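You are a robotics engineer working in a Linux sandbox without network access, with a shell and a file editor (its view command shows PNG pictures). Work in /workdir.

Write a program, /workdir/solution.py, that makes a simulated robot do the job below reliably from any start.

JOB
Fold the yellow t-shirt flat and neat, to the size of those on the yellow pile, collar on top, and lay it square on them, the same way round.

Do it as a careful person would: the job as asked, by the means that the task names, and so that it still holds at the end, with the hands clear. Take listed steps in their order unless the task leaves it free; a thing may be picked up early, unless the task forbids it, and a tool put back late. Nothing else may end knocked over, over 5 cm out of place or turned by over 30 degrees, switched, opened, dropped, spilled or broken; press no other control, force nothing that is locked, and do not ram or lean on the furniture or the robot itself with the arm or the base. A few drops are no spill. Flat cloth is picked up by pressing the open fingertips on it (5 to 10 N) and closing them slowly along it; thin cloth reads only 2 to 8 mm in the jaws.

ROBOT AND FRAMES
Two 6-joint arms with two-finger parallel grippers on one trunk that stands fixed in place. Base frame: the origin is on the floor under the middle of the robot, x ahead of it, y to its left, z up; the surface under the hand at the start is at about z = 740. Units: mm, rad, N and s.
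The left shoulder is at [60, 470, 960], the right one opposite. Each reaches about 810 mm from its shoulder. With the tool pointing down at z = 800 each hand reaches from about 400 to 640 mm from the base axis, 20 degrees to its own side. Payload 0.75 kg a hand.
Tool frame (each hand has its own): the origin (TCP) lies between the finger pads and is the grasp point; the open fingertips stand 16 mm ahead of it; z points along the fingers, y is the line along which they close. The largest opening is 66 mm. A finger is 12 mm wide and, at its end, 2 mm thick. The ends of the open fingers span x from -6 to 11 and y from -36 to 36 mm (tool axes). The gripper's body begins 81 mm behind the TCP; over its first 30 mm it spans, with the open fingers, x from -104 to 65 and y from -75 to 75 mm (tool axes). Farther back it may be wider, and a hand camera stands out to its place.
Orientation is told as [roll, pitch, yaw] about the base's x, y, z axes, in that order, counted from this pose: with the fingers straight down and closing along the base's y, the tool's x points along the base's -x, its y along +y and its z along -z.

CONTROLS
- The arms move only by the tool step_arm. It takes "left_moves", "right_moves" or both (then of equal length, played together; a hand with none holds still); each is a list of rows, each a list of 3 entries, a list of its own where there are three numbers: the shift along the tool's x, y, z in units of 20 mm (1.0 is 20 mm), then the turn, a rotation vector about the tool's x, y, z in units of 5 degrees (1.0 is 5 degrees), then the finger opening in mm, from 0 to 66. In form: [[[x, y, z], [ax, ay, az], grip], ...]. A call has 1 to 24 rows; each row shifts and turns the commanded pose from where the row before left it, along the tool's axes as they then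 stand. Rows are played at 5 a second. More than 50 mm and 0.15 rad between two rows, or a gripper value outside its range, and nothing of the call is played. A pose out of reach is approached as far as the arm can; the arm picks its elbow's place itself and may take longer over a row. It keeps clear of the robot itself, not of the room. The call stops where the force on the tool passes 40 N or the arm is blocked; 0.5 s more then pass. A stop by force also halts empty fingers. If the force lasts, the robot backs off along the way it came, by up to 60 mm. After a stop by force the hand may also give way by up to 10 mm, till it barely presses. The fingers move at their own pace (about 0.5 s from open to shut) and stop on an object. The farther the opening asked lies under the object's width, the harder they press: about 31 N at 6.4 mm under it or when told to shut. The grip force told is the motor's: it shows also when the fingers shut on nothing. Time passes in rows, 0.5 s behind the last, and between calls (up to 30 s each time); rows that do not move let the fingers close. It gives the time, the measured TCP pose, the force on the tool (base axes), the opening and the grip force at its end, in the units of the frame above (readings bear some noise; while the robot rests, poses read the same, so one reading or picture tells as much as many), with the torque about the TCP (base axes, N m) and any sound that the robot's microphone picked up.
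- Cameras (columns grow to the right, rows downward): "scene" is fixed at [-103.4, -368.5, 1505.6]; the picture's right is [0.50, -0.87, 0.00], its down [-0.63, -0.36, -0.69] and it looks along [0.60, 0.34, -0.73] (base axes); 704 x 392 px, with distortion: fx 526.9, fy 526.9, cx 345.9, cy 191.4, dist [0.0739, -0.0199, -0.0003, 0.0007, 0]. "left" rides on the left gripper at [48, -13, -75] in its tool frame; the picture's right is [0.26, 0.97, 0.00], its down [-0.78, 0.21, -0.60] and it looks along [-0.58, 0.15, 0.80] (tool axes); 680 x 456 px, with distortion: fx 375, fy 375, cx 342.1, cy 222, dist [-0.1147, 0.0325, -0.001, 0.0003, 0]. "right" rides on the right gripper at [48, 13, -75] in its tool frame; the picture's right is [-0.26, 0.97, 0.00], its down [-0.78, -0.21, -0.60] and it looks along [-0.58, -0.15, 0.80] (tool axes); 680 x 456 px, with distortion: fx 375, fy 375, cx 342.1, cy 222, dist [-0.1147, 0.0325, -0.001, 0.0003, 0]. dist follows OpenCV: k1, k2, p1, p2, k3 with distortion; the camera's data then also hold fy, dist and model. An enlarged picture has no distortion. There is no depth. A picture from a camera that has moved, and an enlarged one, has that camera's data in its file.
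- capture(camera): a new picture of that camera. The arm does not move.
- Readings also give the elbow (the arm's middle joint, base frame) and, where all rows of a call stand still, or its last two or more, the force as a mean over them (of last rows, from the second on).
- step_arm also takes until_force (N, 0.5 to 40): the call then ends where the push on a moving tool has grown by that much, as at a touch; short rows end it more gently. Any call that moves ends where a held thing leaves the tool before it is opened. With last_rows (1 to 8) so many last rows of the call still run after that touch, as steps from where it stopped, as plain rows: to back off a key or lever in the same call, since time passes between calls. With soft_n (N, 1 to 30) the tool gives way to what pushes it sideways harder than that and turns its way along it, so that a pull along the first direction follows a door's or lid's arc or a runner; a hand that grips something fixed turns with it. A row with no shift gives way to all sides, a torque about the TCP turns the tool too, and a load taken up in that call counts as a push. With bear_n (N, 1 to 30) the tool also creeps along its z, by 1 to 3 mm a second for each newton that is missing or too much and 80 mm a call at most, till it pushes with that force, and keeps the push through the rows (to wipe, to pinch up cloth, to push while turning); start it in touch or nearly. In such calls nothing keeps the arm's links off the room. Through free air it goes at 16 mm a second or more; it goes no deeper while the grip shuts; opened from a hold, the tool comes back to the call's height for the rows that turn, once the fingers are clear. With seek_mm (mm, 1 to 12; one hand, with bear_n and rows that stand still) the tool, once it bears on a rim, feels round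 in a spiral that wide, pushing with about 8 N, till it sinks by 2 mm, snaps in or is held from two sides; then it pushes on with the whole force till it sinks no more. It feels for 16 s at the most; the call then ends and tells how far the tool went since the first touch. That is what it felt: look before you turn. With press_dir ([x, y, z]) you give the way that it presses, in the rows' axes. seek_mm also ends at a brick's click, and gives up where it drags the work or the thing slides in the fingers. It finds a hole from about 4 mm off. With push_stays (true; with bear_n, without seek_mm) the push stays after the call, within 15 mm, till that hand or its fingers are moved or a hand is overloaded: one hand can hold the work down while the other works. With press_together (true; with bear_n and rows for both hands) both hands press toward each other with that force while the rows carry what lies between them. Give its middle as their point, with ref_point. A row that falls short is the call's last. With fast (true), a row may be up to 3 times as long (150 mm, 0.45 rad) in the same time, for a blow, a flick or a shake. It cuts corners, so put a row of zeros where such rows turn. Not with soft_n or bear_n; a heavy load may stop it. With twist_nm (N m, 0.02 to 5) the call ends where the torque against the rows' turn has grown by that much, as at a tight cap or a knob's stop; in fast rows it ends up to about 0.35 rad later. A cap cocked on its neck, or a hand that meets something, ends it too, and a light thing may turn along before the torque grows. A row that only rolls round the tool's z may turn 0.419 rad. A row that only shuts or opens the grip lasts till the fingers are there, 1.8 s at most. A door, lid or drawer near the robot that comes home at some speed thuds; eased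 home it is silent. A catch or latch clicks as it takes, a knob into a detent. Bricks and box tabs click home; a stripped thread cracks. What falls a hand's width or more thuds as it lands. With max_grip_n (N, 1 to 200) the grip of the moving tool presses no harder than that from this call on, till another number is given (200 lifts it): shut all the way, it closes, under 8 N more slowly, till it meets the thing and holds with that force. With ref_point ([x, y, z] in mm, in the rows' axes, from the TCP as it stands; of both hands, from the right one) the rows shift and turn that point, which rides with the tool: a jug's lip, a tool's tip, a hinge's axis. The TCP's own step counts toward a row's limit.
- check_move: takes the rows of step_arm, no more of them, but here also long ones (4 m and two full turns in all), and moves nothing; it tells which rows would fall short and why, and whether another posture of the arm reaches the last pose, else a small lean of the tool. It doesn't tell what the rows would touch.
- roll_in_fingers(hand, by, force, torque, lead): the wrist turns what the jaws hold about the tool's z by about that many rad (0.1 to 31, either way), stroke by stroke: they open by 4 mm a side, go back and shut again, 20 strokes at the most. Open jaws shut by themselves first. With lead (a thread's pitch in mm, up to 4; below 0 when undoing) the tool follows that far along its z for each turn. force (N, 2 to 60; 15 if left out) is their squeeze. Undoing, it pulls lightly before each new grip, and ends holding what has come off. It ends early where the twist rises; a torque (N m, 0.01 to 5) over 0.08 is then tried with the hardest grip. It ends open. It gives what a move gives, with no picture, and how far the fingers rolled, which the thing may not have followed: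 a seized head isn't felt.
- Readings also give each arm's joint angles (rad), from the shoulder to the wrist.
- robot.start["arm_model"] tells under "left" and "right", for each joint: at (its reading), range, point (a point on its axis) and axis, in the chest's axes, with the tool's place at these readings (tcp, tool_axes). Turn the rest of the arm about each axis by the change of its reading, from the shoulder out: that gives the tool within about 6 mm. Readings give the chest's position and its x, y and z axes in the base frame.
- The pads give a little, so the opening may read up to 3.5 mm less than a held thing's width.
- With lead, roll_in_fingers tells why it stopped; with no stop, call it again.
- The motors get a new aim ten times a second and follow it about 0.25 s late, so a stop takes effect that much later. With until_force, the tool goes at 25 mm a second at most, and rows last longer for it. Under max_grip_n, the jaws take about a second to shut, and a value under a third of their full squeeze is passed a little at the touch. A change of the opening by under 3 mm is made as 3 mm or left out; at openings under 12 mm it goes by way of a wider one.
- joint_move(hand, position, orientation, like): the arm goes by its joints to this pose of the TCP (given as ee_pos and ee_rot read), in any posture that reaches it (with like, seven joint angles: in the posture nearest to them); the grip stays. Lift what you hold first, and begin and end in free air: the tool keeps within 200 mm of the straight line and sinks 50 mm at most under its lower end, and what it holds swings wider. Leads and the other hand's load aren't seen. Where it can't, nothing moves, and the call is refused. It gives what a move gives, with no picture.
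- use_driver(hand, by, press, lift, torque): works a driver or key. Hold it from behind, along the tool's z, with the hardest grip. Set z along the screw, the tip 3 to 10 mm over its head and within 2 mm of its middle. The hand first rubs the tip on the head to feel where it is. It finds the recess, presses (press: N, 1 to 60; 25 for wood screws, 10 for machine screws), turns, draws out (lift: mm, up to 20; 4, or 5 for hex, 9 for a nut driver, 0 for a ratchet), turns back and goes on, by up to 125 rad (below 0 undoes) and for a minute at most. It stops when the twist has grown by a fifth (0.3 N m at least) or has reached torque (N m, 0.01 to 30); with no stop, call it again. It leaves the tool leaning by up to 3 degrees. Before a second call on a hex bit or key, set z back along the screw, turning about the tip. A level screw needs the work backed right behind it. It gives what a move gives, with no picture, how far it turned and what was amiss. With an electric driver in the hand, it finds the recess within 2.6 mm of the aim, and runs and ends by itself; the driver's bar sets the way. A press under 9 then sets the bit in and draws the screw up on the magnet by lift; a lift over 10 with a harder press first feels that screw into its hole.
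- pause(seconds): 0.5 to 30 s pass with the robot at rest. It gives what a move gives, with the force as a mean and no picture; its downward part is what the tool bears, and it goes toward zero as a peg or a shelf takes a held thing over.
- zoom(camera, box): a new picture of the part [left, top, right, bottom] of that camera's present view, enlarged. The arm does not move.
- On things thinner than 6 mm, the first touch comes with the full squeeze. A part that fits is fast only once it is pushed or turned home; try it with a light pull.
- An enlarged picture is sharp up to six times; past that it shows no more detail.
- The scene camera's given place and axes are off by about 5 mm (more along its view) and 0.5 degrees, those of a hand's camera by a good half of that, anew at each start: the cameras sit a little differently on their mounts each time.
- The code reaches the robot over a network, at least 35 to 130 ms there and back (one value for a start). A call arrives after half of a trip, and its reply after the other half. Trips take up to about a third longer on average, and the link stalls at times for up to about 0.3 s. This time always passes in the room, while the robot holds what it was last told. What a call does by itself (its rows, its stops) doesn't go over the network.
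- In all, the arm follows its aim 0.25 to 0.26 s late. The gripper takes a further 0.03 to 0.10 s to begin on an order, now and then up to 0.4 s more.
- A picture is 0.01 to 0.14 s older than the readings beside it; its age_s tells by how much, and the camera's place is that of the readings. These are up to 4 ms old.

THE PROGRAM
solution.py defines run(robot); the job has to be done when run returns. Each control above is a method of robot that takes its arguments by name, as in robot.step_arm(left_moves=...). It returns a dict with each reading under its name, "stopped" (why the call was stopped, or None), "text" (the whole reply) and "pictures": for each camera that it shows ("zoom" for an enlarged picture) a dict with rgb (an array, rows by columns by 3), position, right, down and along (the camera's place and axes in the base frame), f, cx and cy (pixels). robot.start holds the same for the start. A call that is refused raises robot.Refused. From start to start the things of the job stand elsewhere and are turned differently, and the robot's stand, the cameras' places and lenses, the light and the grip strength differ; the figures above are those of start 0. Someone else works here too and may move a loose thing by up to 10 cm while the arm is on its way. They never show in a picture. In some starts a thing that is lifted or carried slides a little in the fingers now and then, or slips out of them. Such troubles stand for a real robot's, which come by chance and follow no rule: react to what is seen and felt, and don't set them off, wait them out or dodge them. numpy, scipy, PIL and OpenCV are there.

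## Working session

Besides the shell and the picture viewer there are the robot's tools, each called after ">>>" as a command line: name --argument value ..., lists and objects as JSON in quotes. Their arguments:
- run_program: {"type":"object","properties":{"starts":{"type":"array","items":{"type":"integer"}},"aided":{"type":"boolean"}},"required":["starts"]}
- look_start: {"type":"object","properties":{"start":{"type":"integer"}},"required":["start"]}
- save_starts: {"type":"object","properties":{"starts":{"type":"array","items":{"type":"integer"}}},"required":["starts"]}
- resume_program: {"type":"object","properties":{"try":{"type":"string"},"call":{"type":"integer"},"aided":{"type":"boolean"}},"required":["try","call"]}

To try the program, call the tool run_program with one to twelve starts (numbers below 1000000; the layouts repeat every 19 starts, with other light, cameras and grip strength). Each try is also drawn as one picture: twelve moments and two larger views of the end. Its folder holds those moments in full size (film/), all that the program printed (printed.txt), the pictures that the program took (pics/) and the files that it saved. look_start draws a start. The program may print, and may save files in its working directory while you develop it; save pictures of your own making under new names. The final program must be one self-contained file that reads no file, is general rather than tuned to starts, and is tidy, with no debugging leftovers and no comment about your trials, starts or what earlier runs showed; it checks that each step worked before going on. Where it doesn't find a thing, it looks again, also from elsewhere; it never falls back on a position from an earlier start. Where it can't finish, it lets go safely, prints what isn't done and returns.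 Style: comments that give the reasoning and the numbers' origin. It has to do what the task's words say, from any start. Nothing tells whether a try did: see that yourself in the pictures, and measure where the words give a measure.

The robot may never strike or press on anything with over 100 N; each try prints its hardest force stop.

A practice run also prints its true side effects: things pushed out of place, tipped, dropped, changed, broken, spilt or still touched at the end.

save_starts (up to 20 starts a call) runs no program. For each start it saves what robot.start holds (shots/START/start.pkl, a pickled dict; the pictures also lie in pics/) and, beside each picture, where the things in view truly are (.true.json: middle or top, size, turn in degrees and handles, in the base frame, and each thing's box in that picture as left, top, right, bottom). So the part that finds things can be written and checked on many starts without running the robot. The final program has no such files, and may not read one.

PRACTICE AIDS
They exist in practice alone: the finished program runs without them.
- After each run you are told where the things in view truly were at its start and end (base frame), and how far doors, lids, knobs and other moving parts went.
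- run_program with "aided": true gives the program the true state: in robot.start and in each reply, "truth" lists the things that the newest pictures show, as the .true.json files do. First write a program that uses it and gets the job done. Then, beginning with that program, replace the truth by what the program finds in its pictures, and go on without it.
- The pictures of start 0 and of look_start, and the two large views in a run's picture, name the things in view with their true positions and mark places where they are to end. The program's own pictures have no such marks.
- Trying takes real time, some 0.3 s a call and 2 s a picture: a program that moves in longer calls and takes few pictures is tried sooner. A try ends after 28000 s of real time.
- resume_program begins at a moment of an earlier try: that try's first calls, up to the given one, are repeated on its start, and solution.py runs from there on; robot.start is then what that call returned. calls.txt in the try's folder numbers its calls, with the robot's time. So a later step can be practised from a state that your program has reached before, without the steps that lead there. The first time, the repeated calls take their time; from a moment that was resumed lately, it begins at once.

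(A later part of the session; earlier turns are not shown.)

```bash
        self.table_stops = [{arm: (x, y * arm.side - 30, 520) for arm in self.arms}
                            for x, y in ((500, 125), (400, 190))]
        self.more_stops = [{self.left: (330, 60, 560), self.right: (520, -400, 520)}]
        self.steps = [self.spread, self.fold_first_side, self.fold_second_side, self.fold_in_half,
                      self.slide_to_runway, self.tow_onto_pile]
        self.pile_mask = None
        self.blind_moves = self.side_moves = 0

    def work(self, due=1, moves=50):
        """Look, and take the step that is due or else the last one before it that fits."""
        tried = []
        for _ in range(moves):
            shirt = self.see_shirt()
            for index in range(due, -1, -1):
                try:
                    require(index == 0 or tried[-3:] != [index] * 3, "three tries of this step were in vain")
                    self.steps[index](shirt)
                except (Untidy, Unreachable) as trouble:
                    log("  NOT", self.steps[index].__name__, trouble)
                    if index == due > 1:
                        print(f"Going back: {trouble}.")
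                    continue
                except Interrupted as trouble:
                    print(f"Looking again: {trouble}.")
                break
            log("  DID", self.steps[index].__name__)
            tried.append(index)
            due = min(index + 1, len(self.steps) - 1)
            if self.steps[index] == self.tow_onto_pile and self.lies_on_pile():
                return
        raise GiveUp("the shirt does not lie neatly folded on the pile")

    # Looking

    def yellow_things(self, top, least_area=8000):
        return pieces(top.cloth & (MAP[..., 1] < self.room.left + 15), least_area)

    def prepare(self):
        """Calibrate the arms on the shirt's weave, then find the table's edges and the pile."""
        views = []
        for stops in (self.table_stops, self.more_stops):
            views += self.views_from(stops)
            centres = [places(mask).mean(0) for view in views
                       for mask in self.yellow_things(TopView([view], 30), 5000)]
            # Both hands' cameras must get near it, so it has to lie between the arms.
            centres = [centre for centre in centres if abs(centre[1]) < 270]
            if centres and self.calibrate(above(np.median(centres, axis=0), 22), views) > 0.6:
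                break
        else:
            raise GiveUp("the shirt was not seen well enough to calibrate the arms; it is not folded")
        room = self.room
        for x in (440, 330, 550):
            views += self.views_from([{self.right: (x, y, 500)} for y in (-330, -450)])
            top = TopView(views)
            room.near, room.far, room.left, room.right = top.table_edges()
            things = [Cloth(mask, top.red, top.relief(mask)) for mask in self.yellow_things(top)]
            if len(things) >= 2:
                break
        else:
            raise GiveUp("the shirt and the yellow pile were not both found; the shirt is not folded")
        # The pile is the one that fills its rectangle and shows the whole print.
        pile = max(things, key=lambda thing: thing.area / np.prod(thing.box(AHEAD[:2]).size) + 0.2 * thing.print_share)
        self.pile_mask, room.pile, room.pile_height = pile.mask, pile.box(AHEAD[:2]), np.median(pile.heights)
        self.see_pile()

    def beside_pile(self, top):
        """The cloth that is not the pile, if there is any."""
        things = self.yellow_things(top)
        if len(things) >= 2:   # the pile lies apart, so a move of it can be followed
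            pile = max(things, key=lambda mask: np.sum(mask & self.pile_mask))
        else:
            pile = self.pile_mask
        top.cloth &= cv2.dilate(np.uint8(pile), disc(6)) == 0
        return next((Cloth(mask, top.red, top.relief(mask)) for mask in self.yellow_things(top)), None)

    def see_shirt(self):
        for stops in (self.table_stops, self.more_stops + self.table_stops):
            shirt = self.beside_pile(self.look(stops))
            if shirt and (shirt.centre[0] > 540 or shirt.centre[1] < -200):   # at the rim of those views
                shirt = self.beside_pile(self.look_closely(shirt.centre, 10))
            if shirt:
                return shirt
        raise GiveUp("the shirt is no longer to be seen; it is not folded and on the pile")

    def look_over_pile(self, height):
        """All the cloth at the pile: its mask, its print and its heights."""
        top = self.look_closely(self.room.pile.origin, height)
        footprint = self.room.pile.outside(MAP[..., :2]) < 0
        things = [mask for mask in self.yellow_things(top) if np.any(mask & footprint)]
        if not things:
            raise Interrupted("the pile was not seen")
        mask = max(things, key=lambda mask: np.sum(mask & footprint))
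        return mask, top.red, top.relief(mask)

    def see_pile(self):
        """Measure the pile's top shirt. Its print lies toward the end without the collar."""
        room = self.room
        mask, red, heights = self.look_over_pile(room.pile_height - 5)
        level = cv2.morphologyEx(np.uint8(mask & (heights > 0.65 * room.pile_height)), cv2.MORPH_OPEN, disc(10))
        for part in pieces(ndimage.binary_fill_holes(level), 20000):
            top = Cloth(part, red, heights)
            frame = top.box(AHEAD[:2])
            long_way = frame.axes[np.argmax(frame.size)]
            if top.print_share > 0.3:
                room.pile = top.box(long_way * np.sign(long_way @ (frame.origin - top.red.mean(0))))
                room.pile.size += 7   # its rounded edges reach a little beyond the level top
                room.pile_height = np.median(top.heights)
                self.pile_mask = room.pile.outside(MAP[..., :2]) < 6
                return
        raise Interrupted("the pile's top was not made out")

    # Spreading

    def spread(self, shirt):
        """Hang the shirt by ever better points until it lies flat, face up, collar to the left.

        Hung by any tip, a true corner sinks lowest. Hung by both of these,
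        one half falls open and shows a sleeve and the hem corner below it.
        Hung by those two, the whole shirt opens.
        """
        shape, blind_moves = shirt.flat_shape, self.blind_moves % 3
        side = self.open_side(shirt) if self.side_moves < 3 else None
        try:
            if side and shape.up[1] > -0.3:
                self.blind_moves, self.side_moves = 0, self.side_moves + 1
                return self.hang_by_side(shirt, side)
            if blind_moves and not side and np.ptp(shirt.edge, axis=0).sum() > 480:   # it is drawn out
                self.blind_moves += 1
                return self.hang_by_ends(shirt, again=blind_moves == 2)
        except Unreachable:
            pass
        self.blind_moves, self.side_moves = 1, 0
        # The tips that stick out most, best on the far side, where there is room.
        tips = sorted(shirt.edge, key=lambda tip: -length(tip - shirt.centre) - 0.3 * tip[0])[::25]
        if side:   # the collar lies to the right: bring its end round
            tips.insert(0, shirt.corner(shape.place(NECK, side), shape.up))
        return self.drag_out(shirt, tips)

    @staticmethod
    def side_corners(shirt, shape, side):
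        return (shirt.corner(shape.place(SLEEVE, side), shape.way((0.4, 1), side)),
                shirt.corner(shape.place(HEM, side), shape.way((-1, 1), side)))

    def open_side(self, shirt):
        """The side, 1 or -1, whose sleeve and hem corner lie nearest to their places, if any does."""
        shape = shirt.flat_shape
        if shirt.area < 0.55 * FLAT_AREA or shirt.agreement(shape.place(dotted(SHAPE))) < 0.35:
            return None
        misses = {}
        for side in (1, -1):
            sleeve, hem = self.side_corners(shirt, shape, side)
            miss = length(np.array([sleeve, hem]) - shape.place([SLEEVE, HEM], side))
            if np.all(miss < (80, 45)) and 305 < length(sleeve - hem) < 375:
                misses[side] = miss.sum()
        return min(misses, key=misses.get, default=None)

    def drag_out(self, shirt, tips):
        """Hang the shirt by one tip and draw it out across the table, tip to the left."""
        near = max(300, self.room.near + 50)

        def option(tip, share):
            grab = tip_grab(shirt, tip)
            twist = share * wrap(np.radians(130) - heading(grab.spot - shirt.centre))
            return [grab], [Station([(*grab.spot, 300)]), Station([(600, -210, 470)], twist / 2),
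                            Station([(near / 2 + 290, -40, 210)], twist), Station([(near, 110, 12)], twist)]

        self.move_cloth(option(tip, share) for tip in tips for share in (1, 0.5, 0))

    def hang_by_ends(self, shirt, again):
        """Hang it by its two ends or, if that has not opened it, by one and what then hung lowest."""
        edge = shirt.edge[::2]
        ends = edge[list(np.unravel_index(length(edge[:, None] - edge).argmax(), (len(edge),) * 2))]
        right, left = sorted(ends, key=lambda end: end @ (-0.3, 1))
        if again:
            right = edge[np.argmax(np.abs((edge - left) @ across(unit(right - left))) + 0.3 * length(edge - left))]
        grabs = [tip_grab(shirt, left), tip_grab(shirt, right)]
        # Ends that lie far apart are taut already, and the tufts in the jaws take up cloth.
        span = 0.92 * length(grabs[0].spot - grabs[1].spot) + 25
        self.hang_and_lay(grabs, span, 390 if again else 340,
                          away=True, near=max(295, self.room.near + 40), left=self.room.left - 60)

    def hang_by_side(self, shirt, side):
        """Laid back the way it came up, the shirt keeps its face; laid the other way, it turns over."""
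        grabs = [tip_grab(shirt, corner) for corner in self.side_corners(shirt, shirt.flat_shape, side)]
        # 345 mm is the way between the two pinches round the armpit, just taut.
        self.hang_and_lay(grabs, 345, np.array(VAR["side_h"]), away=(side < 0) == (shirt.print_share > 0.15),
                          near=max(250, self.room.near), left=min(135, self.room.left - 68), glide=VAR["glide"])

    def hang_and_lay(self, grabs, span, height, away, near, left, glide=0):
        """Hang the shirt between the hands and draw it down onto the table, away from the robot or toward it."""
        twist = wrap(np.pi / 2 - heading(grabs[0].spot - grabs[1].spot))
        sense = 1 if away else -1

        def way(spare):
            first, last = (near + 0.6 * spare, 605 - spare)[::sense]

            def at(x, heights, **more):
                return Station([(x, y - 0.6 * spare, z) for y, z in zip((left, left - span), heights * np.ones(2))],
                               twist, **more)

            return [Station([(*grab.spot, 100) for grab in grabs]), at(last - 50 * sense, height),
                    at(first, height, step=80), *[at(first + glide * sense, height - glide)] * (glide > 0),
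                    at(first + (120 + 0.3 * glide) * sense, 110, step=70), at(last - 65 * sense, 40),
                    at(last, 10, lean=(-0.6 * sense, 0), care=0.8, step=30)]

        self.move_cloth((grabs, way(spare)) for spare in (0, 25, 50))

    # Folding

    @property
    def widths(self):
        """The strip's width at the shoulders and at the hem.

        Soft folds spread by about 10 mm, and the hem half is to hide under the other.
        """
        return self.room.pile.size[1] - np.array([14, 22])

    def fold_first_side(self, shirt):
        """Lift the far fold line and lay the shirt back face down, with that side folded on top."""
        shape = shirt.flat_shape
        require(shirt.print_share > 0.6 and shirt.area > 0.8 * FLAT_AREA and shape.up[1] > 0.7,
                "the shirt does not lie open, face up and with its collar to the left")
        for line in ([(0, 50), HEM, (100, 155)], [(412, 0), NECK, (398, 100)]):
            # A tuck that two hangings have left is small enough to fall out in this one.
            require(shirt.agreement(shape.place(dotted(line), -1)) > (0.7 if self.side_moves < 2 else 0.4),
                    "the far hem corner or shoulder is out of place")
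        out = shape.way((0, -1))
        shoulder, hem = self.widths / 2 + ROLL
        neck = shirt.corner(shape.place(NECK, -1), shape.up, 25)
        corner = self.side_corners(shirt, shape, -1)[1]
        if length(corner - shape.place(HEM, -1)) > 22:   # it is tucked under
            corner = shape.place(HEM, -1)
        spots = [shirt.rim(neck + (shoulder - NECK[1]) * out, shape.up, 18),
                 shirt.rim(corner + (hem - HEM[1]) * out, -shape.up, 14)]
        self.blind_moves = self.side_moves = 0
        self.hang_and_lay([Grab(spot, out) for spot in spots], length(spots[0] - spots[1]) + 15, 335,
                          away=False, near=max(265, self.room.near + 22), left=min(165, self.room.left - 55))

    def fold_second_side(self, shirt):
        """Carry the far sleeve and hem corner over to their mirror places."""
        rows = np.linspace(*np.percentile(shirt.points[:, 1], [8, 88]), 15)
        crease = np.array([shirt.rim(np.array([400, y]), -AHEAD[:2]) for y in rows])
        up = unit([np.polyfit(crease[:, 1], crease[:, 0], 1)[0], 1])
        out = -across(up)
        shape = Frame(shirt.rim(crease.mean(0) + self.widths.mean() / 2 * out, -up), up)
        sleeve = shirt.corner(shape.place(SLEEVE, -1), shape.way((0.2, -1)), 60)
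        hem = self.side_corners(shirt, shape, -1)[1]
        misses = length(np.array([sleeve, hem]) - shape.place([SLEEVE, HEM], -1))
        log("  first side", np.ptp(crease @ out), misses, shape.local(np.array([sleeve, hem])).ravel())
        require(shirt.print_share < 0.15 and np.ptp(crease @ out) < 18 and np.all(misses < (40, 30)),
                "the first side's fold is not straight and flat")
        grabs = [Grab(tip_grab(shirt, sleeve, 18).spot, out), Grab(hem + 14 * up - 13 * out, out)]
        flaps = [(grab.spot - crease.mean(0)) @ out - width for grab, width in zip(grabs, self.widths)]

        def at(share, rise, **more):   # the tuft in the jaws takes up 15 mm of each flap
            return Station([(*(grab.spot - share * (2 * flap - 2 * ROLL - 15) * out + taut * up), 14 + rise * flap)
                            for grab, flap, taut in zip(grabs, flaps, (4, -4))], step=25, **more)

        way = [at(0.2, 0.4), at(0.5, 0.55), at(0.8, 0.35), at(1, 0, lean=0.8 * out, care=1)]
        self.move_cloth([(grabs, way)])

    def fold_in_half(self, shirt):
        """Roll the shoulders over to the hem, which brings the front and the collar on top.

        The hands stay low, so that the sleeves never hang and slump. They keep the
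        shoulders taut and yaw outward, or the collar would stay curled back.
        """
        strip = shirt.box(LEFT[:2])
        up, left = strip.axes
        require(shirt.print_share < 0.15, "the strip does not lie face down")
        check_rectangle(shirt, strip, (NECK[0] + 8, self.widths[0]), "the strip")
        sides = (-left, left)   # the far shoulder is in reach of the left hand only
        edges = [shirt.rim(strip.place((strip.size[0] / 2 - 45, 0)), side, VAR["d"]) for side in sides]
        grabs = [Grab(shirt.rim(edge, up, VAR["inset"]), unit(up + side), VAR["opening"]) for edge, side in zip(edges, sides)]

        def at(ahead, height, wring, **more):
            return Station([(*(grab.spot + ahead * up + VAR["taut"] * side), height) for grab, side in zip(grabs, sides)],
                           step=25, wring=wring * VAR["wring"], **more)

        def way(extra):
            # The lift draws the hem 65 mm nearer to the left arm, and the extra if need be.
            # The fold moves half as far as the hands, and its roll adds 13 mm to the packet.
            end = 65 + extra - 2 * (self.room.pile.size[0] - 13)
            return [at(25 + 0.4 * extra, 100 + 0.9 * extra, 0.4), at(0.5 * end, 80, 0.6), at(0.85 * end, 80, 0.9),
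                    at(end, 30, 1, lean=0.8 * up, care=0.5)]

        self.move_cloth((grabs, way(extra)) for extra in (0, 20, 40, 60))

    # Stacking

    def neat_packet(self, shirt):
        """The folded shirt's rectangle, if it is neat. The print tells where the collar is."""
        require(shirt.print_share > 0.6, "the packet does not lie face up")
        packet = shirt.box(shirt.centre - shirt.red.mean(0))
        check_rectangle(shirt, packet, self.room.pile.size, "the packet")
        collar = packet.local(shirt.red.mean(0)) + (NECK[0] - PRINT[0], 0)
        require(np.all(np.abs(collar - (packet.size[0] / 2, 0)) < 20 + VAR["lax"]), "the collar is not in the middle of its end")
        require(shirt.lump < 14 + VAR["lax"], "the packet is not smooth")
        return packet

    def has_room(self, packet, gap):
        """On the table, clear of the walls and by that gap of the pile."""
        room, corners = self.room, packet.corners()
        return (np.all((corners > (room.near - 20, room.right + 20)) & (corners < (room.far - 20, room.left)))
                and room.pile.outside(dotted(corners[[0, 1, 2, 3, 0]])).min() > gap)

    def runways(self, size):
        """Places from which the right corner of the packet's fold leads it onto the pile, the straightest first."""
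        pile = self.room.pile
        for bend in np.radians(np.arange(0, 66, 5)):
            up, bearing = direction(heading(pile.up) + bend), direction(heading(pile.way(size)) + 0.45 * bend)
            packets = (Frame(pile.origin + distance * bearing, up, size) for distance in range(250, 400, 10))
            packet = next((packet for packet in packets if self.has_room(packet, 35)), None)
            if packet and length(packet.origin - self.right.shoulder[:2]) < 690:   # the reach for pressing
                yield packet

    def slide_to_runway(self, shirt):
        packet = self.neat_packet(shirt)
        self.see_pile()

        def options():
            for goal in self.runways(packet.size):
                twist = wrap(heading(goal.up) - heading(packet.up))
                stops = [(packet.origin + goal.origin) / 2, *grid((400, -200), (660, 20), 30, 0)[..., :2].reshape(-1, 2)]
                stops.sort(key=lambda stop: length(stop - packet.origin) ** 2 + length(stop - goal.origin) ** 2)
                for stop in stops:   # round the pile by way of a stop, turning all along
                    track = np.r_[dotted([packet.origin, stop, goal.origin], 45), [goal.origin]]
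                    twists = np.linspace(0, twist, len(track))
                    frames = [Frame(spot, up, packet.size) for spot, up in zip(track, direction(heading(packet.up) + twists))]
                    if all(self.has_room(frame, 15) for frame in frames[1:]):
                        for back in (0, 25, 45):   # pressed nearer to its fold, it can be pushed farther
                            yield ([Grab(packet.place((-back, 0)), packet.axes[1], 64, PRESSED)],
                                   [Station([(*frame.place((-back, 0)), PRESSED)], angle, care=2, pressing=True)
                                    for frame, angle in zip(frames[1:], twists[1:])])
                        break

        self.slide_cloth(options())

    def tow_onto_pile(self, shirt):
        """Only the right arm reaches the pile, and a packet that hung from one hand would fall open."""
        packet = self.neat_packet(shirt)
        require(any(length(runway.origin - packet.origin) < 40 and runway.up @ packet.up > np.cos(0.2)
                    for runway in self.runways(packet.size)), "the packet is not ready for towing")
        self.tow(shirt, packet, -1, self.room.pile)

    def tow(self, shirt, packet, side, goal):
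        """Draw the packet along by a corner of its fold, where a pinch takes all layers."""
        outward = unit(packet.way((-1, side)))
        spot = shirt.corner(packet.place(packet.size / 2 * (-1, side)), outward) - 15 * outward
        grab = Grab(spot, outward, 46, PRESSED - 3 + self.room.ground(spot, 0))
        hitch = packet.local(spot)
        frames = towing(packet, goal, hitch)[1:]
        spots = np.array([frame.place(hitch) for frame in frames])
        # The corner rides 75 mm over the pile, so that the edges beside it clear the pile's.
        heights = np.minimum(grab.height + 15 + 1.5 * length(spots - spot),
                             self.room.ground(spots[-1], 20) + 20 + 0.6 * length(spots - spots[-1]))
        draw([spots], closed=False)
        way = [Station([(*place, min(height, self.room.pile_height + 75))],
                       wrap(heading(frame.up) - heading(packet.up)), step=22)
               for frame, place, height in zip(frames, spots, heights)]
        self.move_cloth([([grab], way)])

    def see_stack(self):
        """The shirt on the pile: what rises over the pile's top or lies beyond it."""
        mask, red, heights = self.look_over_pile(self.room.pile_height + 15)
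        mask &= (heights > self.room.pile_height + 10) | (self.room.pile.outside(MAP[..., :2]) > 10)
        parts = pieces(cv2.morphologyEx(np.uint8(ndimage.binary_fill_holes(mask)), cv2.MORPH_OPEN, disc(6)), 15000)
        return Cloth(parts[0], red, heights) if parts else None

    def lies_on_pile(self):
        shirt, pile = self.see_stack(), self.room.pile
        if not shirt:
            return False
        packet = self.neat_packet(shirt)
        log("  STACK off", pile.local(packet.origin), np.degrees(wrap(heading(packet.up) - heading(pile.up))).round(1),
            "corners", np.abs(pile.local(packet.corners()) - pile.local(pile.corners())).max().round(1))
        return True
E
python3 - <<'E'
import os; os.chdir('/workdir')
exec(open('dev/sub.py').read())
sub(D,'''    def flat_shape(self):''','''    @cached_property
    def flat_shape(self):''')
sub(A,'from dataclasses import dataclass\n','from dataclasses import dataclass\nfrom functools import cached_property\n')
sub(D,'''short of its line
''','''short of its line
PRESSED = 9.0         # the folded shirt's thickness under a fingertip
''')
G='dev/dbg.py'
block(G,'import inspect','def seen','''_look=Worker.look
def _l(self,stops,target=None,height=3.0): self.top=_look(self,stops,target,height); self.toph=height; return self.top
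Worker.look=_l
TAG=['start']
def _wrap(name,tag):
    f=getattr(Job,name)
    def g(self,*a,**k):
        FILM[0]=FILMS.get(name,0)
        try: r=f(self,*a,**k); TAG[0]=tag; return r
        except (Untidy,Unreachable): raise
        except Interrupted as e: TAG[0]=tag+'X'; log('INTERRUPTED',name,e); raise
        finally: FILM[0]=0
    g.__name__=name; setattr(Job,name,g)
FILMS={}
for n,t in dict(drag_out='drag',hang_by_ends='ends',hang_by_side='side',fold_first_side='first',fold_second_side='strip',fold_in_half='half',slide_to_runway='slid',tow='towed').items(): _wrap(n,t)
''')
sub(G,'seen(self,_ss(self),caller())','seen(self,_ss(self),TAG[0])')
sub(G,"    C=seen(self,_st(self),'pile'","    C=_st(self)\n    if not C: log('no stack'); return C\n    C=seen(self,C,'pile'")
block(G,'_fs=Cloth.flat_shape','_cal=','''_fs=Cloth.flat_shape.func
def _f(self):
    F=_fs(self); log('  fit agreement %.2f'%self.agreement(F.place(dotted(SHAPE))),F.up); draw([F.place(SHAPE)],colour=(0,0,255)); return F
Cloth.flat_shape.func=_f
''')
s=open('dev/which.py').read().replace('[:3]','[:4]'); open('dev/which.py','w').write(s)
s=open('dev/state.py').read().replace('J.room.near,J','J.room.near,J.room.far,J'); open('dev/state.py','w').write(s)
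open('dev/plans.py','w').write('''exec(open('/workdir/dev/off.py').read()); exec(open('/workdir/dev/which.py').read())
from fake import Fake
ROOMS={0:(174,812,242,-634),1:(206,904,240,-638),2:(212,918,240,-640),3:(170,858,194,-688),4:(174,852,188,-690),5:(210,906,240,-638),6:(180,864,188,-692),7:(176,860,188,-688),12:(176,802,244,-636),13:(212,920,240,-642),14:(212,912,242,-638),15:(256,960,186,-690),
 8:(174,812,240,-636),9:(174,812,240,-636),10:(174,812,240,-636),11:(174,852,188,-690),16:(174,852,188,-690),17:(210,906,240,-638),18:(210,906,240,-638)}
def job(n):
    J=Job(Spy(Fake(12))); J.room.near,J.room.far,J.room.left,J.room.right=ROOMS[n]
    x,y,a=PILES[n]; J.room.pile=Frame(np.array([x,y],float),direction(np.radians(a)),np.array([225.,189])); J.room.pile_height=35
    J.pile_mask=J.room.pile.outside(MAP[...,:2])<10; J.see_pile=lambda:None
    def keep(o): J.last=J.plan(o)
    J.move_cloth=J.slide_cloth=keep
    return J
def cloth_of(f,h=3,relief=False):
    top=TopView(load_views(f),h); m=max(pieces(top.cloth&(MAP[...,1]<250),8000),key=lambda m:places(m)[:,1].mean())
    return Cloth(m,top.red,top.relief(m) if relief else np.zeros(m.shape))
def fake_packet(f):
    m=f.outside(MAP[...,:2])<0
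    return Cloth(m,length(MAP[...,:2]-f.place((f.size[0]/2-144,0)))<35,np.zeros(m.shape))
def fake_strip(x,y,w):
    p=np.array([(0,0),(w,0),(w,412),(w/2+53,436),(w/2,420),(w/2-53,436),(0,412)])+(x,y-436)
    m=cv2.fillPoly(np.zeros(MAP.shape[:2],np.uint8),[np.int32(to_cells(p))],1)>0
    return Cloth(m,m&False,np.zeros(m.shape))
''')
E
cat > /tmp/t.py <<'E'
exec(open('/workdir/dev/plans.py').read())
_log=log; log=lambda *a:_log(*a[:2]) if a[0].startswith('  unre') else OUT.append(a[0][11:16]) if a[0].startswith('  plan') else None
for n in range(19):
    J=job(n); OUT=[]
    try:
        J.fold_in_half(fake_strip(max(265,J.room.near+22),min(165,J.room.left-55)+35,180)); print(n,'half end',J.last[1][-1].tips[0].round(),end=' ')
    except Exception as e: print(n,repr(e))
    try:
        p=Frame(np.array([350.,-90]),-LEFT[:2],np.array([222.,184])); J.slide_to_runway(fake_packet(p)); st=J.last[1]
        up=direction(-np.pi/2+st[-1].twist); back=length(np.array(st[0].tips[0][:2])-p.origin); g=Frame(st[-1].tips[0][:2]+back*up,up,p.size)
        print('runway',g.origin.round(),'bend',round(np.degrees(heading(up))-PILES[n][2]),'back',round(back),end=' ')
        J.tow_onto_pile(fake_packet(g)); print('twists',np.degrees([s.twist for s in J.last[1]][2::2]).round(),OUT)
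    except Exception as e: print(n,repr(e))
E
python3 /tmp/t.py
```

```text
  unreachable the left hand cannot follow the cloth's way
0 half end [ 433. -163.   30.] runway [ 619. -225.] bend 0 back 0 twists [0. 0. 0. 0. 0. 0.] [' 4.14', ' 0.51', ' 0.17']
  unreachable the left hand cannot follow the cloth's way
1 half end [ 433. -163.   30.] 1 Unreachable('the cloth is out of reach')
  unreachable the left hand cannot follow the cloth's way
2 half end [ 433. -163.   30.] runway [ 627. -137.] bend 0 back 0 twists [0. 1. 1. 1. 0. 0.] [' 4.17', ' 1.29', ' 0.18']
  unreachable the left hand cannot follow the cloth's way
  unreachable the left hand cannot follow the cloth's way
  unreachable the left hand cannot follow the cloth's way
3 half end [ 433. -149.   30.] runway [ 695. -285.] bend 65 back 0 twists [ -1.  -4. -12. -23. -39. -57.] [' 2.89', ' 1.40', ' 0.31']
  unreachable the left hand cannot follow the cloth's way
  unreachable the left hand cannot follow the cloth's way
  unreachable the left hand cannot follow the cloth's way
4 half end [ 433. -155.   30.] runway [ 517. -212.] bend 0 back 0 twists [0. 1. 1. 1. 0. 0.] [' 2.90', ' 0.55', ' 0.20']
  unreachable the left hand cannot follow the cloth's way
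5 half end [ 433. -163.   30.] 5 Unreachable('the cloth is out of reach')
  unreachable the left hand cannot follow the cloth's way
  unreachable the left hand cannot follow the cloth's way
  unreachable the left hand cannot follow the cloth's way
6 half end [ 433. -155.   30.] 6 Unreachable('the cloth is out of reach')
  unreachable the left hand cannot follow the cloth's way
  unreachable the left hand cannot follow the cloth's way
  unreachable the left hand cannot follow the cloth's way
7 half end [ 433. -155.   30.] runway [ 689. -287.] bend 50 back 0 twists [  0.  -2.  -8. -18. -30. -44.] [' 2.90', ' 1.22', ' 0.25']
  unreachable the left hand cannot follow the cloth's way
8 half end [ 433. -163.   30.] runway [ 660. -327.] bend 25 back 0 twists [  1.   0.  -3.  -9. -15. -22.] [' 4.17', ' 0.52', ' 0.17']
  unreachable the left hand cannot follow the cloth's way
9 half end [ 433. -163.   30.] runway [ 586. -125.] bend 0 back 0 twists [0. 0. 0. 0. 0. 0.] [' 4.17', ' 0.78', ' 0.17']
  unreachable the left hand cannot follow the cloth's way
10 half end [ 433. -163.   30.] runway [ 577. -252.] bend 0 back 0 twists [0. 0. 0. 0. 0. 0.] [' 4.17', ' 0.40', ' 0.22']
  unreachable the left hand cannot follow the cloth's way
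  unreachable the left hand cannot follow the cloth's way
  unreachable the left hand cannot follow the cloth's way
11 half end [ 433. -155.   30.] runway [ 567. -282.] bend 0 back 0 twists [0. 0. 1. 1. 0. 0.] [' 2.90', ' 0.41', ' 0.24']
  unreachable the left hand cannot follow the cloth's way
12 half end [ 433. -163.   30.] runway [ 461. -121.] bend 0 back 0 twists [0. 1. 1. 1. 1. 0.] [' 4.14', ' 0.46', ' 0.20']
  unreachable the left hand cannot follow the cloth's way
13 half end [ 433. -163.   30.] 13 Unreachable('the cloth is out of reach')
  unreachable the left hand cannot follow the cloth's way
14 half end [ 433. -163.   30.] runway [ 652. -218.] bend 0 back 0 twists [0. 1. 1. 1. 1. 0.] [' 4.14', ' 0.80', ' 0.16']
  unreachable the left hand cannot follow the cloth's way
  unreachable the left hand cannot follow the cloth's way
  unreachable the left hand cannot follow the cloth's way
15 half end [ 447. -159.   30.] runway [ 697. -215.] bend 40 back 0 twists [  1.  -1.  -6. -14. -24. -35.] [' 3.07', ' 1.82', ' 0.26']
  unreachable the left hand cannot follow the cloth's way
  unreachable the left hand cannot follow the cloth's way
  unreachable the left hand cannot follow the cloth's way
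16 half end [ 433. -155.   30.] runway [ 655. -251.] bend 0 back 0 twists [0. 0. 0. 0. 0. 0.] [' 2.90', ' 0.72', ' 0.16']
  unreachable the left hand cannot follow the cloth's way
17 half end [ 433. -163.   30.] runway [ 682. -191.] bend 50 back 0 twists [  0.  -2.  -8. -18. -30. -44.] [' 4.17', ' 1.66', ' 0.28']
  unreachable the left hand cannot follow the cloth's way
18 half end [ 433. -163.   30.] runway [616. -67.] bend 40 back 0 twists [  0.  -2.  -7. -15. -25. -35.] [' 4.17', ' 2.65', ' 0.26']
```

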